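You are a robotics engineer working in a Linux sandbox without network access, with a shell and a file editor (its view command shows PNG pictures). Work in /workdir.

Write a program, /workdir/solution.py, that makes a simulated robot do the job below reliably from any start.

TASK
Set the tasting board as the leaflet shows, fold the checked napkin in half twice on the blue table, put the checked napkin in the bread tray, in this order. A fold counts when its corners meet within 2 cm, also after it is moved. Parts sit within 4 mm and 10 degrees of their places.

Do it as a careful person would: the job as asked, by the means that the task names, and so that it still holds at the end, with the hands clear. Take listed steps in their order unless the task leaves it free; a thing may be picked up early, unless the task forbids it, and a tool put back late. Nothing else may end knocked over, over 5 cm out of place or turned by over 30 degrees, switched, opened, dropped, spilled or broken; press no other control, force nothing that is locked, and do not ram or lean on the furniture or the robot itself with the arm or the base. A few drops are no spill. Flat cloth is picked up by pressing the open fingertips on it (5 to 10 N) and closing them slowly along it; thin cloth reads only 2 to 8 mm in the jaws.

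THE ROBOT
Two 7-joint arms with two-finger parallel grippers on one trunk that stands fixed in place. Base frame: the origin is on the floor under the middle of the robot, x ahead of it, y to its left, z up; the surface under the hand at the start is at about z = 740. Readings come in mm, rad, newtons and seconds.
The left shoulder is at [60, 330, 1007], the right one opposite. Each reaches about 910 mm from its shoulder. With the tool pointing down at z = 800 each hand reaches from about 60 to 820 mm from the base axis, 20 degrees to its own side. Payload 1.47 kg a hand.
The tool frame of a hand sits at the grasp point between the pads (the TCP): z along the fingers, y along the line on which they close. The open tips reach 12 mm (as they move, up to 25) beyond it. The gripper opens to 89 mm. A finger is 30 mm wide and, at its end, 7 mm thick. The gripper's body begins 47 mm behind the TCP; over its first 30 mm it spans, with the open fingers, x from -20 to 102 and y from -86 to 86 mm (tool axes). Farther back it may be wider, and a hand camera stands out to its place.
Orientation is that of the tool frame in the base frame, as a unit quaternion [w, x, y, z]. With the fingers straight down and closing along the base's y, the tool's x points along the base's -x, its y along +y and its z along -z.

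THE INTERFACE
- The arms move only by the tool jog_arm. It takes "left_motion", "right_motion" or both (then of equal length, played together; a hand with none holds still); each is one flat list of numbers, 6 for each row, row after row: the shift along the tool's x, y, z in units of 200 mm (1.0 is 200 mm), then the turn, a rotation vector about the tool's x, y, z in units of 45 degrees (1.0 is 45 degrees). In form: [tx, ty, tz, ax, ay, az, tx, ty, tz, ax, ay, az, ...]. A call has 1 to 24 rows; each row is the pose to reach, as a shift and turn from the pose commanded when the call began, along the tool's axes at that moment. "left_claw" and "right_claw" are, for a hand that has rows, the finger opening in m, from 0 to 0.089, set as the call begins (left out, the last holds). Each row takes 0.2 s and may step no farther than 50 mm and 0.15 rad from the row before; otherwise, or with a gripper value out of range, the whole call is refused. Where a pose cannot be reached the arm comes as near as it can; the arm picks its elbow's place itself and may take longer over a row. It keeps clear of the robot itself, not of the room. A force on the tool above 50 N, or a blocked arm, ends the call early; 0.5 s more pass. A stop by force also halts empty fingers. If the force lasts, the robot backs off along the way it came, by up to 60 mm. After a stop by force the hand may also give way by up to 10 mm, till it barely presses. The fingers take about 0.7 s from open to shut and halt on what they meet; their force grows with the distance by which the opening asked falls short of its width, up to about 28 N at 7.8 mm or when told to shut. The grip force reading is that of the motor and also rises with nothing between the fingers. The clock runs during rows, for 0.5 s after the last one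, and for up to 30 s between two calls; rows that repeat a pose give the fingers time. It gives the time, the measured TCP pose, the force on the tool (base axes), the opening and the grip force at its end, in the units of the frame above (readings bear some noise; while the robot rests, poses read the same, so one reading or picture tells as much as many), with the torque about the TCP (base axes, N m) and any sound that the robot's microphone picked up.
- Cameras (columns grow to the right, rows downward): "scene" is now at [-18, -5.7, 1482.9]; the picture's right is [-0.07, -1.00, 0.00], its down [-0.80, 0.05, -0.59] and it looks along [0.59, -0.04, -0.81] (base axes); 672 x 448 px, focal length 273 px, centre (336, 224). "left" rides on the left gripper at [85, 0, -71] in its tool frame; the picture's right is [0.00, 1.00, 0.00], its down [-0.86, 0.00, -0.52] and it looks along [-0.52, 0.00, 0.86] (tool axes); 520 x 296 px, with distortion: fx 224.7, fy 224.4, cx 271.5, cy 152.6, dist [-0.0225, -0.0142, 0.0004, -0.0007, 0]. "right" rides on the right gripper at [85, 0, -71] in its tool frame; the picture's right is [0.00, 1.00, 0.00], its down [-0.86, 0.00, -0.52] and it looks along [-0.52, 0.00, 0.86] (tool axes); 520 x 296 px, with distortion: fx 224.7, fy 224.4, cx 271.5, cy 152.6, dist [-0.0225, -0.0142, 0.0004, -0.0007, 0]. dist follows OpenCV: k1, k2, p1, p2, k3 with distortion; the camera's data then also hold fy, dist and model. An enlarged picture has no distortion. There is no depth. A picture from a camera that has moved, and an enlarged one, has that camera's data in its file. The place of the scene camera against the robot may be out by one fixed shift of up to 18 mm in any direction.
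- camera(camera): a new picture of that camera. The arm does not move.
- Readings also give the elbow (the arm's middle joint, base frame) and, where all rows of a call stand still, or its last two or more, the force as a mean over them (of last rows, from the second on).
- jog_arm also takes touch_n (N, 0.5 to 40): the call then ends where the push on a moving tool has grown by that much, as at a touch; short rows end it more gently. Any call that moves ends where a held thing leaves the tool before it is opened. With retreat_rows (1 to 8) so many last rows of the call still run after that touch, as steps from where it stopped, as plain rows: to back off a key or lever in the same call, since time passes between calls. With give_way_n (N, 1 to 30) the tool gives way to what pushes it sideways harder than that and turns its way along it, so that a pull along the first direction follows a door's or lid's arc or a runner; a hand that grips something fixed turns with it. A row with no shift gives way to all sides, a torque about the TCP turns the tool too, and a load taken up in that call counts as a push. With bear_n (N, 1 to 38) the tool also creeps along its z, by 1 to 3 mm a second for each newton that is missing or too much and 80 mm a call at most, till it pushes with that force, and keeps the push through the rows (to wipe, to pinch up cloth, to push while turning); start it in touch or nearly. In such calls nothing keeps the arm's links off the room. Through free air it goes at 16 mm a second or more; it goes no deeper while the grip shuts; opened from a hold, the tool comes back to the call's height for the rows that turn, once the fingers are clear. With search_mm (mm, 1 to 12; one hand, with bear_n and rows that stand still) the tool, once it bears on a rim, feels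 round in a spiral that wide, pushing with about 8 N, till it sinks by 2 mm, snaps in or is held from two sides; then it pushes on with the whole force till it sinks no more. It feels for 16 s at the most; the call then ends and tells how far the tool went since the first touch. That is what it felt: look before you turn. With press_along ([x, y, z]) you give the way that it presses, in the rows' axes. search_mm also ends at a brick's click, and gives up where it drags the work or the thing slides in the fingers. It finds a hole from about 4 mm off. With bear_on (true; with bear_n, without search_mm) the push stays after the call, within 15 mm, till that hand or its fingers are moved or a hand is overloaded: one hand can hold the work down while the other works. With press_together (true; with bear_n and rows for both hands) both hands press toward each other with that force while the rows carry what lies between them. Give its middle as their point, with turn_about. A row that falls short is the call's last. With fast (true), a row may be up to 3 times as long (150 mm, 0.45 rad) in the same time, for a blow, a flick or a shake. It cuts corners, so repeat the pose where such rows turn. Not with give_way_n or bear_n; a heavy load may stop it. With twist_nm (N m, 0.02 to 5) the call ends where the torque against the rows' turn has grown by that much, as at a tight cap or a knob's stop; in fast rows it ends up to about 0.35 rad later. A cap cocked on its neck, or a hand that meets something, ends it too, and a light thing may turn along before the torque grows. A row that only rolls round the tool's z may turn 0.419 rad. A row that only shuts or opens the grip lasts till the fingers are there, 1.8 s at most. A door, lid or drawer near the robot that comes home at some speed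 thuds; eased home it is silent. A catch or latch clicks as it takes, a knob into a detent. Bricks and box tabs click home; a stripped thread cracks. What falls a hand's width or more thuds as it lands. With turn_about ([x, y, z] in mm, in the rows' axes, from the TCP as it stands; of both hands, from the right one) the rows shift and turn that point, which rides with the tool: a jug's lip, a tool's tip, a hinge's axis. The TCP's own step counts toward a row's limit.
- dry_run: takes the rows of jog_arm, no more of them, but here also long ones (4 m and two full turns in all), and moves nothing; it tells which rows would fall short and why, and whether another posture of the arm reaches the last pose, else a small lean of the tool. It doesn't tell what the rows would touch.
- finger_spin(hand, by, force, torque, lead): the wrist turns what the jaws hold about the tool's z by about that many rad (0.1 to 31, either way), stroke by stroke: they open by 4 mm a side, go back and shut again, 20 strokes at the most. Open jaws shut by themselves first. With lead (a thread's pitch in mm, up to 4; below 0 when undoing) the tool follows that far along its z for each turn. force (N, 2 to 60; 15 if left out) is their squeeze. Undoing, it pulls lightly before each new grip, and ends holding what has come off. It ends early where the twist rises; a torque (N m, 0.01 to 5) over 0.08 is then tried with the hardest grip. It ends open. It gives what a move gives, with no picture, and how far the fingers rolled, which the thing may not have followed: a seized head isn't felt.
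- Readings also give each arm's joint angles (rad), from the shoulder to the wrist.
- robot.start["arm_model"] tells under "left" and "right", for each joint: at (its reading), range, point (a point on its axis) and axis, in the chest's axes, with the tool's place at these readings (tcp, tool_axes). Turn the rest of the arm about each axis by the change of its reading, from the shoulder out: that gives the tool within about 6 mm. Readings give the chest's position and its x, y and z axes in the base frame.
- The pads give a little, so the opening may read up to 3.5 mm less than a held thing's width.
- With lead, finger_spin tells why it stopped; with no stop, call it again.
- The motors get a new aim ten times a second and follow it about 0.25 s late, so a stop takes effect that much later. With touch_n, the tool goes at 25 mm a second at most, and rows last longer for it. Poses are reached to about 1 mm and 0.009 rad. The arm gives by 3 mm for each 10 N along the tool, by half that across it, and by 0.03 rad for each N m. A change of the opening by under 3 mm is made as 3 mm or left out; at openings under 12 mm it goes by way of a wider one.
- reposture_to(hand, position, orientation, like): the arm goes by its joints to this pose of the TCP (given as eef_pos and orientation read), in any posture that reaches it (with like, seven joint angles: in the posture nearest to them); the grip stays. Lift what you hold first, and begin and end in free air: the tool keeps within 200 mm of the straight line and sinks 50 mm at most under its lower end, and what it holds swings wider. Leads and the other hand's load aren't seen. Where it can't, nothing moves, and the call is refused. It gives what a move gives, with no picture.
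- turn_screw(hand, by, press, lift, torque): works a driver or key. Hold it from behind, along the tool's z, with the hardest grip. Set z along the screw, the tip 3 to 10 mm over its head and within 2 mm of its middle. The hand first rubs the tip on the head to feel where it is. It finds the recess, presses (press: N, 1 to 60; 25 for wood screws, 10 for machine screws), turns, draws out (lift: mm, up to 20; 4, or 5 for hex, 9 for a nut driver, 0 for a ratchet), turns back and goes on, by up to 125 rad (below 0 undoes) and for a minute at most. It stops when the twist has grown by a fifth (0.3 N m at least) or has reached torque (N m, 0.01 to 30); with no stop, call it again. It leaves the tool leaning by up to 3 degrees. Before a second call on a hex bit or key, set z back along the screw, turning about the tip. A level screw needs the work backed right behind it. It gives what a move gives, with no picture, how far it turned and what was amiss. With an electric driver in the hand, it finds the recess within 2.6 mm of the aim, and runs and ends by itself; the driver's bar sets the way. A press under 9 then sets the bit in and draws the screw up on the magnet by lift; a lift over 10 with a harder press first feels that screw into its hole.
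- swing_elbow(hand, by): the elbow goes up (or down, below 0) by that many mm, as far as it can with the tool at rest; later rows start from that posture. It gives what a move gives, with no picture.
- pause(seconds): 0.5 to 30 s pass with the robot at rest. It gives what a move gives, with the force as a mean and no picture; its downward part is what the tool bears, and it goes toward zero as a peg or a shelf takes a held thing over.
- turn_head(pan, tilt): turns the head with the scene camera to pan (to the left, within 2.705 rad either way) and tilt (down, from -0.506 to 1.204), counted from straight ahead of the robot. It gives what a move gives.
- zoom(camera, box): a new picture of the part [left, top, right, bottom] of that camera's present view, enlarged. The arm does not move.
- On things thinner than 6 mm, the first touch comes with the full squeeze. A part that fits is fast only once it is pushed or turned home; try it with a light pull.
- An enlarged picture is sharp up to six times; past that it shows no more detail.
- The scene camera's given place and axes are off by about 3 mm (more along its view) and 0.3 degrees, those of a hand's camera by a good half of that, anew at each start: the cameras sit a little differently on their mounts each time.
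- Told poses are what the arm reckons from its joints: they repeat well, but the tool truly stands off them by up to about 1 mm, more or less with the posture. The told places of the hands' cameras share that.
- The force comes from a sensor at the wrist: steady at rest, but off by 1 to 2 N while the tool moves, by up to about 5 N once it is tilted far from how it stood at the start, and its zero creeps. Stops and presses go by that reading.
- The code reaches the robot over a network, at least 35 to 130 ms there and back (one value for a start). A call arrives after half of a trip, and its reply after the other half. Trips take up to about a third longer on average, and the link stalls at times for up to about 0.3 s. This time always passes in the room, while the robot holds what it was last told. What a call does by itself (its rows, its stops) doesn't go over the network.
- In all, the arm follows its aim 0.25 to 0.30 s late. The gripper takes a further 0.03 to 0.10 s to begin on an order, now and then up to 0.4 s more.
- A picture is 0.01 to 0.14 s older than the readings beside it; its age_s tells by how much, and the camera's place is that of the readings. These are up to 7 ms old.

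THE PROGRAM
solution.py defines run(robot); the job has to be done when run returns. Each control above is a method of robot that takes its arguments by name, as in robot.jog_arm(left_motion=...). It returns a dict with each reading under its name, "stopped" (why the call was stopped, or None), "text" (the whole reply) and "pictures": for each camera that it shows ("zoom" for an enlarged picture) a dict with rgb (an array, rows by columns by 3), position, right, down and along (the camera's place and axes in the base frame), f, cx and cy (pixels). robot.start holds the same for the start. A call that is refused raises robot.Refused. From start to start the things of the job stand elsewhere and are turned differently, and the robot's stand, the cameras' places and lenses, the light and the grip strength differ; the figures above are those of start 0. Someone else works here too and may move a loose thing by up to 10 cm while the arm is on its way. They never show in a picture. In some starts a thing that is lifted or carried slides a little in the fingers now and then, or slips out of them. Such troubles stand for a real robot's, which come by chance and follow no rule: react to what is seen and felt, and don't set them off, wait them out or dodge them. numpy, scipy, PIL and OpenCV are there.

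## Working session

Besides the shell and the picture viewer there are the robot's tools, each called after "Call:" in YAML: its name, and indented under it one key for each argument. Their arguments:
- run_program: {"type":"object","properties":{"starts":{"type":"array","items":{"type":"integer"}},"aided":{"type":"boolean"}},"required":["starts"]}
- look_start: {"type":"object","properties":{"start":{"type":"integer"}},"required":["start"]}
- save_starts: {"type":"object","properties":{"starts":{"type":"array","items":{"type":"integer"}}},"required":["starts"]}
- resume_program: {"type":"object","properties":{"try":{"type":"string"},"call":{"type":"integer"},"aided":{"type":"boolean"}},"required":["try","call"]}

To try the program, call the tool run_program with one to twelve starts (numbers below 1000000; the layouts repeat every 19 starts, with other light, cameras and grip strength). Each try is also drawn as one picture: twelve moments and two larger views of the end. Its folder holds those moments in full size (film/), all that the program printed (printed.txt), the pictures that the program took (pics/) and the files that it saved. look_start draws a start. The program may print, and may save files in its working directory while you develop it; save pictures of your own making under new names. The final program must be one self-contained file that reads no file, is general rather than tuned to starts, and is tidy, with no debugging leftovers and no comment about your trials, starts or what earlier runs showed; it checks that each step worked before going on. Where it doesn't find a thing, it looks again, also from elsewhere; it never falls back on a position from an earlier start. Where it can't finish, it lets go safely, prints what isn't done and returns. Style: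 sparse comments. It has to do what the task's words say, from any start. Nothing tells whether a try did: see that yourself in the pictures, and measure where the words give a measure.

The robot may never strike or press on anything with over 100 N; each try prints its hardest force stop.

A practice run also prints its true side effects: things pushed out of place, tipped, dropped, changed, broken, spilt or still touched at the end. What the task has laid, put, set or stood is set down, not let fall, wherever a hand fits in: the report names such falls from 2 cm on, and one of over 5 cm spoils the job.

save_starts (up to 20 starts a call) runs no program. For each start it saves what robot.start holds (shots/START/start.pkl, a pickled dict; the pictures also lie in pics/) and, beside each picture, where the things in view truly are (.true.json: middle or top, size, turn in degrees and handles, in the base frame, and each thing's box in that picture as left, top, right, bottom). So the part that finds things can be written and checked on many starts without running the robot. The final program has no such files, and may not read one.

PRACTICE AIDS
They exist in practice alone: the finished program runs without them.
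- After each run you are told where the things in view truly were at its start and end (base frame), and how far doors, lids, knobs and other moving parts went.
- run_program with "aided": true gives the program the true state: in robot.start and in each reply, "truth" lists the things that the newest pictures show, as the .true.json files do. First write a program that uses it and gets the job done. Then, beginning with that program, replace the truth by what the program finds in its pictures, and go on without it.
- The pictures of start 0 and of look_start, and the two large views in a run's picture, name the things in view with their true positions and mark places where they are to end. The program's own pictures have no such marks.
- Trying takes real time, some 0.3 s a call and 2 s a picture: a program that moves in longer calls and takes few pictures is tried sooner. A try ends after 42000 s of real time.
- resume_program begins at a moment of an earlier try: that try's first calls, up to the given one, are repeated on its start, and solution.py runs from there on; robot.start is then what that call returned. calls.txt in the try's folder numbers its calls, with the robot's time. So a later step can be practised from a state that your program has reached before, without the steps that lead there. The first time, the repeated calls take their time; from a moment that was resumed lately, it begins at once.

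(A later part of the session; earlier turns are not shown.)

```bash
cd /workdir && cat src/napkin.py
```

```text
# ---------------------------------------------------------------- folding the napkin

BITE = 35.0


class Strip:
    """The once-folded napkin: u counts from its near end, v from its open edge to the crease."""

    def __init__(self, middle, angle=PI / 4):
        self.middle, self.angle = middle, angle
        self.along, self.across = heading(angle), heading(angle - PI / 2)

    def point(self, u, v, z=0.0):
        return self.middle + (u - NAPKIN / 2) * self.along + (v - NAPKIN / 4) * self.across + z * UP

    def hold(self, hand, p, degrees, lean):
        """The pose with the shut fingertips at p, turned by so many degrees against the strip."""
        return within_reach(hand, p, self.angle + math.radians(degrees), SHUT, lean)


def place_for_strip(view, napkin):
    """A free stretch of table on which both arms reach the once-folded napkin."""
    points = grid(CLOTH * UP, X, span(100, 1000, 4), Y, span(-600, 600, 4))
    rgb = view.sample(points)
    table = table_top(rgb)
    cloth = ndimage.binary_dilation(napkin.covers(points), iterations=3)
    free = ndimage.binary_closing(is_table(rgb) | cloth, iterations=2) | ~ndimage.binary_erosion(table, iterations=6)
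    strips = Strip(grid(CLOTH * UP, X, span(440, 620, 5), Y, span(-160, 160, 5)).reshape(-1, 3))

    def room(mask, vs):
        inside = 4 * (ndimage.distance_transform_edt(mask) - ndimage.distance_transform_edt(~mask))
        covered = np.array([strips.point(u, v) for u in span(0, 375, 15) for v in vs])
        index = np.moveaxis((covered - points[0, 0])[..., :2] / 4, -1, 0)
        return ndimage.map_coordinates(inside, index, order=1, mode="nearest").min(0)

    cramped = np.maximum(25 - room(table, [-5, 185]), 0) + np.maximum(25 - room(free, span(-45, 195, 15)), 0)
    stretch = sum(np.maximum(apart(strips.point(u, 150), SHOULDERS[h]) - reach, 0)
                  for h, u, reach in ((R, 352, 760), (L, 210, 645), (L, 210, 660)))
    return Strip(strips.middle[np.argmin(3 * cramped + stretch + apart(strips.middle, [520, -20]) / 5)])


def pinch(arms, goals, gaps, drift=np.zeros(3)):
    """Presses the open fingertips on the cloth and closes them along it, gap by gap. Returns the poses then.

    With `drift` the hand moves along, a step ahead of the jaws, so that the finger on that side stays put.
    """
    def pressing(way):
        now = {}
        for h, P in goals.items():
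            down = axes(P)[:, 2]
            now[h] = shifted(P, drift * way + down * (arms.tcp(h)[2] - P[2]) / down[2])
        return now

    arms.touch_down(goals)
    arms.move(pressing(0), rest=3, bear_n=7)
    for gap in gaps:
        way = (gaps[0] - max(gap - 4, 3)) / 2
        arms.play({h: [P] for h, P in pressing(way).items()}, {h: gap for h in goals}, bear_n=7)
    arms.grip({h: 0 for h in goals}, rest=0)
    base = pressing(way)
    arms.move({h: shifted(P, 12 * UP) for h, P in base.items()})
    check_hold(arms, goals)
    return base


def check_hold(arms, hands):
    if not all(arms.holds(h) for h in hands):
        raise Failed("the napkin is not in the fingers")


def let_go(arms, hands):
    arms.grip({h: 24 for h in hands}, rest=2)
    arms.shift_by(hands, 100 * UP)


def pinch_fold(arms, hand, spot, inward, yaw):
    """Pinches a folded edge against a finger that stays put on the cloth. Returns the pose and the way inward."""
    def over(p, turn=0.0):
        return fingertips_at(p, min(yaw + turn, 2 * PI + bearing(p - SHOULDERS[hand])), opening)

    spot, toward_camera, opening = at_height(spot, CLOTH + 6), -heading(yaw), BITE + 9
    arms.follow({hand: [over(spot + 120 * UP), over(spot + 60 * UP)]}, {hand: opening}, rest=2)
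    close = Cloth(arms.look(hand), spot, 110, 0.5)
    ends = [close.edge(spot + s * toward_camera, -inward, 30) for s in (-5, 55)]
    turn = wrap(bearing(ends[1] - ends[0]) - bearing(toward_camera))
    inward = heading(bearing(inward) + turn)
    goal = over(at_height(ends[0] + 5 * toward_camera + (BITE - opening / 2) * inward, CLOTH + 1), turn)
    return pinch(arms, {hand: goal}, [*np.arange(opening, 5, -4), 0], inward)[hand], inward


def middle_line(arms, napkin):
    """Poses for pinching the open napkin at both ends of its middle line, measured by the hands' cameras."""
    middle, angle, size = napkin.frame()
    ahead, left = heading(angle), heading(angle + PI / 2)
    outward, inward_yaw = {L: left, R: -left}, {L: PI / 2, R: 1.5 * PI}
    arms.move({h: pose(at_height(middle + o * (size[1] / 2 - 10), 890), inward_yaw[h] + angle)
               for h, o in outward.items()}, {L: OPEN, R: OPEN}, rest=2)
    seen, corners, spots, sign = [], [], {}, None
    for h, o in outward.items():
        arms.calibrate_hand(h)
        side = Cloth(arms.look(h), middle + o * size[1] / 2, 250)
        seen += [napkin.corner(o + ahead), napkin.corner(o - ahead)]
        corners += [side.corner(o + ahead), side.corner(o - ahead)]
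        spots[h], sign = side.check_line(side.edge(np.mean(corners[-2:], 0), o) - 20.5 * o, ahead, sign)
    if apart(seen, corners).max() > 22:
        raise Failed("the napkin is not where it was")
    turn = bearing(spots[L] - spots[R]) - PI / 2
    goals = {h: fingertips_at(p, inward_yaw[h] + turn, 40) for h, p in spots.items()}
    arms.move({h: shifted(P, 45 * UP) for h, P in goals.items()}, {L: 40, R: 40}, rest=1)
    for h, o in outward.items():
        close, edge = Cloth(arms.look(h), spots[h], 70, 0.5), spots[h] + 20.5 * o
        if apart([close.edge(edge, o, 10), close.check_line(spots[h], ahead, sign)[0]], [edge, spots[h]]).max() > 4:
            raise Failed("the napkin is not where it was")
    arms.calibrate_scene(napkin.view, seen, corners)
    return goals


def first_fold(arms):
    """Lifts the napkin by its middle line, turns it and lays it down doubled; the right hand keeps hold."""
    arms.park(yaws={L: PI / 2, R: 1.5 * PI})
    napkin = find_napkin(arms, folds=0)
    strip = place_for_strip(arms.look("scene"), napkin)
    base = pinch(arms, middle_line(arms, napkin), [40, 14, 0])
    centre, turn = (base[L][:3] + base[R][:3]) / 2, strip.angle - base[L][3]
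    way = [(centre + t * (strip.point(180, -67) - centre), t, 197) for t in np.linspace(0, 1, 6)]
    way += [(strip.point(180, v), 1, z) for v, z in ((-42, 168), (9, 122), (60, 71), (103, 34), (137, 14), (158, 10))]
    routes = {h: [] for h in HANDS}
    for (p, share, z), (h, P) in itertools.product(way, base.items()):
        tips = p + Rotation.from_rotvec(share * turn * UP).apply(P[:3] - centre)
        routes[h].append(within_reach(h, at_height(tips, P[2] - SHUT + z), P[3] + share * turn, SHUT))
    arms.follow(routes, step=20)
    let_go(arms, [L])
    return strip


def take_open_corner(arms, strip):
    """Stands the strip's near end on edge with the right hand, so that the left can grip both layers by their faces."""
    def raised(u, v, share):
        return foot + Rotation.from_rotvec(-share * PI / 2 * hinge).apply(strip.point(u, v) - foot)

    foot, hinge, left = strip.point(10, 0), heading(strip.angle - PI / 4), heading(strip.angle + PI / 4)
    raising = [strip.hold(R, raised(20, 158, t) + 10 * (1 - t) * UP, 180 - 45 * t, -0.6 * t * hinge)
               for t in span(0, 1, 0.25)]
    arms.follow({R: raising[1:]}, step=15, rest=2)
    goal = strip.hold(L, raised(31, 52, 1) - 4 * left, 135, hinge)
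    before = shifted(goal, -55 * axes(goal)[:, 2])
    approach = [pose(at_height(before[:3] + 40 * hinge + 190 * left, 900), goal[3]),
                shifted(before, 40 * left + 50 * UP), before]
    arms.follow({L: approach[:2]}, {L: 85})
    arms.last = arms.robot.swing_elbow(hand=L, by=300)
    arms.move({L: before})
    arms.move({L: goal}, step=15, rest=1)
    for opening in (60, 40, 20, 0, 0):
        arms.grip({L: opening}, rest=0)
    try:
        check_hold(arms, HANDS)
    except Failed:
        arms.grip({L: 60})
        arms.follow({L: approach[::-1]})
        arms.follow({R: raising[::-1]}, step=15)
        raise


def flip(arms, strip):
    """Carries the strip's near end over onto its far end, by the crease and by the open corner."""
    crease = [(130, 146, 120, 90, 0.55), (200, 151, 125, 65, 0.45), (280, 150, 95, 40, 0.25),
              (339, 149, 45, 28, 0.05), (354, 149, 14, 25, 0)]
    corner = [(110, 49, 100, 0.3, 0), (200, 49, 125, 0.33, 0), (280, 48, 95, 0.4, 0.15),
              (335, 47, 45, 0.45, 0.25), (351, 47, 18, 0.45, 0.25)]
    along, across = strip.along, strip.across
    arms.follow({R: [strip.hold(R, strip.point(*p), turn, -lean * across) for *p, turn, lean in crease],
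                 L: [strip.hold(L, strip.point(*p), 90, lean * across - back * along) for *p, lean, back in corner]},
                step=20)
    arms.grip({L: 16, R: 24}, rest=1)
    out = -arms.tool(L)[:, 2]
    away = {R: (25 * UP, 70 * UP - 20 * along, 130 * UP - 120 * along),
            L: (25 * out + 10 * along, 70 * out + 20 * along, 150 * out - 40 * across)}
    arms.follow({h: [shifted(arms.pose(h), step) for step in away[h]] for h in HANDS}, step=15)


def second_fold(arms, strip):
    """Folds the strip in half, taking hold of its crease again if it has slipped. Returns how it is turned."""
    arms.park([L] if arms.holds(R) else HANDS)
    seen = Strip(*find_napkin(arms, 1, strip.angle).frame(strip.angle)[:2])
    if not arms.holds(R) or apart(seen.middle, strip.middle) > 20:
        strip = Strip(seen.point(175, 92), seen.angle)
        let_go(arms, [R])
        pinch_fold(arms, R, strip.point(20, 176), -strip.across, strip.angle + PI)
    take_open_corner(arms, strip)
    flip(arms, strip)
    arms.park()
    return find_napkin(arms, 2, strip.angle).frame(strip.angle)[1]


def fold_napkin(arms):
    """Folds the napkin twice. Returns the bearing from its second fold to its loose ends."""
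    strip = attempt(arms, lambda _: first_fold(arms))
    return attempt(arms, lambda _: second_fold(arms, strip), 3)


# ---------------------------------------------------------------- putting the napkin in the tray

TRAY_SIZE, TRAY_RIM = (255.0, 255.0), 770.0
OFF_MIDDLE, TRAIL, SLANT, LIFT = 45.0, 86.0, 0.68, 45.0


class Tray:
    """The bread tray; `way` is the direction across it that points most to the left."""

    def __init__(self, view):
        centre, angle = find_block(view, TRAY_SIZE, TRAY_RIM, "tray")
        marks = outline_marks(view, centre, angle, TRAY_SIZE)
        self.centre, angle, _ = fit_edges(view, centre, angle, marks, (14, 6, 4), 2.0)
        self.way = heading(wrap(angle, PI / 2, PI / 2))
        self.side = np.cross(UP, self.way)

    def distance(self, p):
        """How far p is outside the tray's outline."""
        return np.abs((p - self.centre) @ np.c_[self.way, self.side]).max(-1) - TRAY_SIZE[0] / 2

    def has_moved(self, view):
        ground = grid(at_height(self.centre, TABLE), self.way, span(-110, 110, 5), self.side, span(-110, 110, 5))
        return is_table(view.sample(ground)).mean() > 0.06


def tow(start, outward, tray):
    """Poses that draw the napkin behind the hand, round in a curve and over the rim, and square it in the tray.

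    `outward` is the bearing that its held edge faces. Held off the middle, it trails at a slant and turns
    late; the hand does the same, or it would fan the layers out.
    """
    way = heading(bearing(tray.way) + 0.22)
    turn = late = outward + SLANT
    middle, yaw, route = start[:3] - TRAIL * heading(turn), start[3] - turn, []
    for _ in range(300):
        rest = tray.centre - 18 * tray.side - middle
        ahead, aside = rest @ way, rest @ np.cross(UP, way)
        if ahead < 2:
            break
        steer = math.atan2(aside, max(35, 0.35 * ahead)) if ahead > 35 else 0.36
        turn += np.clip(bearing(way) + steer - turn, -0.1, 0.08)
        late += (turn - late) / 4
        middle = middle + 5 * heading(turn)
        hand = middle + TRAIL * heading(turn)
        lift = min(np.interp(ahead, [5, 50], [15, LIFT]), np.interp(tray.distance(hand), [45, 90], [LIFT, 20]))
        route.append(pose(at_height(hand, start[2] + lift), yaw + late))
    return route[::-2][::-1]


def put_in_tray(arms, angle):
    """Takes the folded napkin by its second fold and draws it, low, into the tray."""
    def look():
        arms.park(yaws={L: 1.5 * PI})
        tray, napkin = arms.find(Tray, L, [430]), find_napkin(arms, 2, angle)
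        return tray, napkin, np.mean(tray.distance(napkin.points) < 0) > 0.95

    def carry(_):
        nonlocal angle
        tray, napkin, done = look()
        if done:
            return
        middle, angle, size = napkin.frame(angle)
        spot = middle - heading(angle) * size[0] / 2 + heading(angle - PI / 2) * OFF_MIDDLE
        base, inward = pinch_fold(arms, L, spot, heading(angle), angle + 1.5 * PI)
        route = tow(base, bearing(inward) + PI, tray)
        rim = max(1, int(np.argmax([tray.distance(P[:3]) < 75 for P in route])))
        try:
            arms.follow({L: route[:rim]}, step=8)
            check_hold(arms, [L])
            if tray.has_moved(arms.look("scene")):
                raise Failed("the tray is not where it was")
            arms.follow({L: route[rim - 1:]}, step=8)
        finally:
            angle += arms.pose(L)[3] - base[3]
        let_go(arms, [L])
        if not look()[2]:
            raise Failed("the napkin does not lie in the tray")

    attempt(arms, carry)
```

```bash
cd /workdir && cat dev/m_tow4.py && cat mkc.sh mkf.sh && cat /tmp/variants; ls /tmp/variant_*
```

```text
def offs(robot,tag,full=False):
    t=truth(robot,'checked napkin'); C=np.array(t['own_corners'],float)[[1,2,0,3]]
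    a=bearing(C.mean(0)-np.array(t['centre']))-PI/4
    d=heading(a); c=np.cross(d,UP); I=lambda v:np.round(v).astype(int).tolist(); D=C[:3]-C[3]
    print(f"{I(D@d)}{I(D@c)}={round(max(np.linalg.norm(p-q) for p in C for q in C))}".replace(' ','') if full else f"{I(D@d)[1]}/{I(D@c)[0]},{I(D@c)[2]}",end=' '); return np.array(t['centre'])
def run(robot):
    global SLANT,LIFT,BITE,OFF_MIDDLE
    V=eval(open('/tmp/variants').read()); v=V[variant(len(V))]; print(v)
    robot=Logged(Resumed(robot)); arms=Arms(robot); SLANT=v.get('slant',SLANT); LIFT=v.get('LIFT',LIFT); BITE=v.get('bite',BITE); OFF_MIDDLE=v.get('off',OFF_MIDDLE)
    def snap(tag,full=False): arms.look('scene',offs(robot,tag,full),150)
    if arms.width(L)<14:
        arms.asked[L]=0; arms.yaw[L]=1.75*PI; base=shifted(arms.pose(L),-7*UP); t=truth(robot,'bread tray'); outward=base[3]-PI/2
    else:
        t=truth(robot,'bread tray'); arms.shift['scene']=at_height(np.array(t.get('top') or t['centre'])-Tray(arms.look('scene')).centre,0)
        arms.move({L:pose([400,250,900],1.5*PI)},{L:89},rest=2); arms.calibrate_hand(L); arms.park([L],{L:1.5*PI})
        middle,angle,size=find_napkin(arms,2,PI/4).frame(PI/4); offs(robot,'',True)
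        spot = middle - heading(angle) * size[0] / 2 + heading(angle - PI / 2) * OFF_MIDDLE
        base, inward = pinch_fold(arms, L, spot, heading(angle), angle + 1.5 * PI); outward=bearing(inward)+PI
        p=arms.tcp(L)-15*UP; arms.look(L,[p+20*UP,p-20*UP],30)
    tray=Tray.__new__(Tray); tray.centre=at_height(t.get('top') or t['centre'],770)
    tray.way=heading(wrap(math.radians(t['yaw']),PI/2,PI/2)); tray.side=np.cross(UP,tray.way)
    print('w',arms.width(L),end=' '); snap('P',True)
    route=tow(base,outward,tray); rim=max(1,int(np.argmax([tray.distance(P[:3])<75 for P in route])))
    for i,P in enumerate(route):
        lift=P[2]-base[2]; share=np.clip((lift-20)/(LIFT-20),0,1); tip=P[:3]-SHUT*UP+share*(v.get('lift',50)-50)*UP
        inward=heading(outward+PI+P[3]-base[3])
        route[i]=tips(tip,P[3]+v.get('twist',0)*min(1,i/rim),share*(v.get('lean',0)*inward+v.get('roll',0)*np.cross(UP,inward)))
    cuts=[0,rim//2,*np.linspace(rim,len(route),v.get('cuts',3)).round().astype(int)]
    for a,b in zip(cuts,cuts[1:]):
        arms.follow({L:route[a:b]},step=v.get('step',8)); snap(b)
    print('w',arms.width(L),end=' ')
    let_go(arms,[L]); arms.park([L],{L:1.5*PI}); snap('END',True)
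#!/bin/bash
cd /workdir; ./mk.sh src/core.py src/cloth.py src/sight.py src/board.py src/napkin.py dev/logged.py dev/common.py ${1:-dev/m_cloth.py}
#!/bin/bash
cd /workdir; ./mk.sh src/core.py src/cloth.py src/sight.py src/board.py src/napkin.py src/main.py "$@"
[dict(cuts=6)]ls: cannot access '/tmp/variant_*': No such file or directory
```

Call:
resume_program:
  try: "147_start160"
  call: 489
  aided: true

```text
start 160: the program ran to its end; ended at 676 s after 36 calls; force stops 0; side effects: none; picture: runs/148_start160/film.png
truly, at the start (base frame, mm): beer tasting board middle [627.0, -309.0, 751.0], turned -86.0 degrees; tasting glass middle [380.0, -339.0, 784.0], turned -169.0 degrees; wheat beer card middle [320.0, -358.0, 770.0], turned -90.0 degrees; tasting glass middle [456.0, -457.0, 784.0], turned -77.0 degrees; pale beer card middle [320.0, -226.0, 770.0], turned -90.0 degrees; tasting glass middle [506.0, -342.0, 784.0], turned -175.0 degrees; amber beer card middle [320.0, -424.0, 770.0], turned -90.0 degrees; tasting glass middle [262.0, -256.0, 784.0], turned 85.0 degrees; hoppy beer card middle [320.0, -292.0, 770.0], turned -90.0 degrees; checked napkin middle [497.0, 40.0, 740.0], its own corners [[319.0, 234.0, 741.0], [306.0, -128.0, 741.0], [666.0, -148.0, 741.0], [679.0, 215.0, 741.0]], 100% lying open; blue table top [595.0, 20.0, 740.0], turned -90.0 degrees; bread tray top [574.0, 402.0, 745.0], turned -87.0 degrees
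truly, at the end (base frame, mm): beer tasting board middle [628.0, -309.0, 751.0], turned -86.0 degrees; tasting glass middle [642.0, -272.0, 793.0], turned -169.0 degrees; wheat beer card middle [578.0, -204.0, 774.0], turned -86.0 degrees; tasting glass middle [652.0, -415.0, 793.0], turned -76.0 degrees; pale beer card middle [583.0, -276.0, 774.0], turned -86.0 degrees; tasting glass middle [647.0, -342.0, 793.0], turned -175.0 degrees; amber beer card middle [588.0, -347.0, 774.0], turned 94.0 degrees; tasting glass middle [635.0, -200.0, 793.0], turned 35.0 degrees; hoppy beer card middle [593.0, -421.0, 774.0], turned -86.0 degrees; checked napkin middle [567.0, 406.0, 748.0], its own corners [[638.0, 299.0, 746.0], [627.0, 302.0, 749.0], [634.0, 311.0, 753.0], [653.0, 314.0, 746.0]], 27% lying open; blue table top [595.0, 20.0, 740.0], turned -90.0 degrees; bread tray top [574.0, 402.0, 745.0], turned -87.0 degrees; domed lid middle [480.0, 885.0, 748.0], turned -90.0 degrees; bread tray middle [574.0, 402.0, 755.0], turned -87.0 degrees
{'cuts': 6}
w 3.2 [11,4,12][1,-6,-6]=13 3/3,-6 3/3,-6 1/3,-6 0/4,-6 1/8,-3 3/25,15 7/24,12 w 3.2 [16,6,17][24,18,12]=29
```

Call:
resume_program:
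  try: "147_start169"
  call: 390
  aided: true

```text
start 169: the program ran to its end; ended at 626 s after 35 calls; force stops 0; side effects: none; picture: runs/149_start169/film.png
truly, at the start (base frame, mm): beer tasting board middle [696.0, -337.0, 751.0], turned 71.0 degrees; tasting glass middle [493.0, -179.0, 784.0], turned -18.0 degrees; wheat beer card middle [420.0, -358.0, 770.0], turned -90.0 degrees; tasting glass middle [534.0, -323.0, 784.0], turned -154.0 degrees; pale beer card middle [420.0, -225.0, 770.0], turned -90.0 degrees; tasting glass middle [474.0, -523.0, 784.0], turned 129.0 degrees; amber beer card middle [420.0, -424.0, 770.0], turned -90.0 degrees; tasting glass middle [352.0, -210.0, 784.0], turned -144.0 degrees; hoppy beer card middle [420.0, -292.0, 770.0], turned -90.0 degrees; checked napkin middle [563.0, 62.0, 740.0], its own corners [[379.0, 250.0, 741.0], [378.0, -112.0, 741.0], [738.0, -120.0, 741.0], [739.0, 243.0, 741.0]], 100% lying open; blue table top [695.0, 20.0, 740.0], turned -90.0 degrees; bread tray top [591.0, 406.0, 745.0], turned -87.0 degrees
truly, at the end (base frame, mm): beer tasting board middle [696.0, -337.0, 751.0], turned 71.0 degrees; tasting glass middle [717.0, -228.0, 793.0], turned -19.0 degrees; wheat beer card middle [700.0, -451.0, 774.0], turned 70.0 degrees; tasting glass middle [669.0, -364.0, 793.0], turned -154.0 degrees; pale beer card middle [724.0, -384.0, 774.0], turned 71.0 degrees; tasting glass middle [645.0, -433.0, 793.0], turned 128.0 degrees; amber beer card middle [748.0, -316.0, 774.0], turned 71.0 degrees; tasting glass middle [693.0, -298.0, 793.0], turned -154.0 degrees; hoppy beer card middle [769.0, -249.0, 774.0], turned 70.0 degrees; checked napkin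 middle [582.0, 410.0, 749.0], its own corners [[649.0, 304.0, 746.0], [645.0, 306.0, 747.0], [646.0, 310.0, 750.0], [664.0, 320.0, 746.0]], 27% lying open; blue table top [695.0, 20.0, 740.0], turned -90.0 degrees; bread tray top [591.0, 406.0, 745.0], turned -87.0 degrees; bread tray middle [591.0, 406.0, 755.0], turned -87.0 degrees
{'cuts': 6}
w 2.8 [12,9,13][-4,-8,-3]=13 8/-2,-3 9/-2,-3 7/-2,-3 5/-2,-3 5/0,-3 8/17,13 13/17,12 w 2.8 [17,13,18][16,16,12]=24
```

```bash
cd /workdir && ls runs/148_start160/pics | head -40; cat dev/mont.py; cat dev/common.py
```

```text
540_scene.json
540_scene.png
541_left.json
541_left.png
542_right.json
542_right.png
544_scene.json
544_scene.png
545_scene.json
545_scene.png
546_zoom.json
546_zoom.png
549_scene.json
549_scene.png
550_zoom.json
550_zoom.png
553_scene.json
553_scene.png
554_zoom.json
554_zoom.png
556_scene.json
556_scene.png
557_zoom.json
557_zoom.png
559_scene.json
559_scene.png
560_zoom.json
560_zoom.png
562_scene.json
562_scene.png
563_zoom.json
563_zoom.png
565_scene.json
565_scene.png
566_zoom.json
566_zoom.png
568_scene.json
568_scene.png
569_zoom.json
569_zoom.png
import sys, glob
from PIL import Image, ImageDraw
out=sys.argv[1]; cols=int(sys.argv[2]); sc=float(sys.argv[3]); fs=sys.argv[4:]
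ims=[Image.open(f).convert('RGB') for f in fs]
ims=[i.resize((int(i.width*sc),int(i.height*sc)),Image.LANCZOS) for i in ims]
w=max(i.width for i in ims);h=max(i.height for i in ims)
rows=(len(ims)+cols-1)//cols
M=Image.new('RGB',(w*cols,h*rows))
for k,i in enumerate(ims):
    ImageDraw.Draw(i).text((3,3),fs[k].split('/')[-1][:-4],fill=(255,255,0))
    M.paste(i,(w*(k%cols),h*(k//cols)))
M.save(out)


def variant(n):
    import os
    k=0
    while True:
        try: os.close(os.open(f'/tmp/variant_{k}',os.O_CREAT|os.O_EXCL)); return k%n
        except FileExistsError: k+=1
def truth(robot,name):
    for t in robot.camera(camera='scene')['truth']:
        if t['name']==name: return t
def corners(robot): return np.array(truth(robot,'checked napkin')['own_corners'],float)
def report(robot,tag,d,c):
    C=corners(robot); m=C.mean(0); I=lambda v:np.round(v).astype(int).tolist()
    print(tag,'d',I((C-m)@d),'c',I((C-m)@c),'z',I(C[:,2]-741),'SPREAD',round(max(np.linalg.norm(p-q) for p in C for q in C))); return C
def local(robot,tag,S,d,c):
    C=corners(robot)-S; print(tag,[[int(round(p@d+180)),int(round(p@c+90)),int(p[2])] for p in C]); return C
def tips(p,yaw,lean=(0,0),opening=0):
    P=pose(p,yaw,lean); return shifted(P,-axes(P)[:,2]*tip_reach(opening))
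class Resumed:
    def __init__(s, robot):
        s.r = robot; pics = {c: robot.camera(camera=c)['pictures'][c] for c in ('scene', 'left', 'right')}
        s.start = dict(robot.pause(seconds=0.5), pictures=pics)
    def __getattr__(s, k): return getattr(s.r, k)
```

```bash
cd /workdir && python3 -c "
from PIL import Image; print(Image.open('runs/148_start160/pics/546_zoom.png').size)"; python3 dev/mont.py pics/m.png 4 0.7 runs/148_start160/pics/*_zoom.png
```

```text
(672, 448)
```

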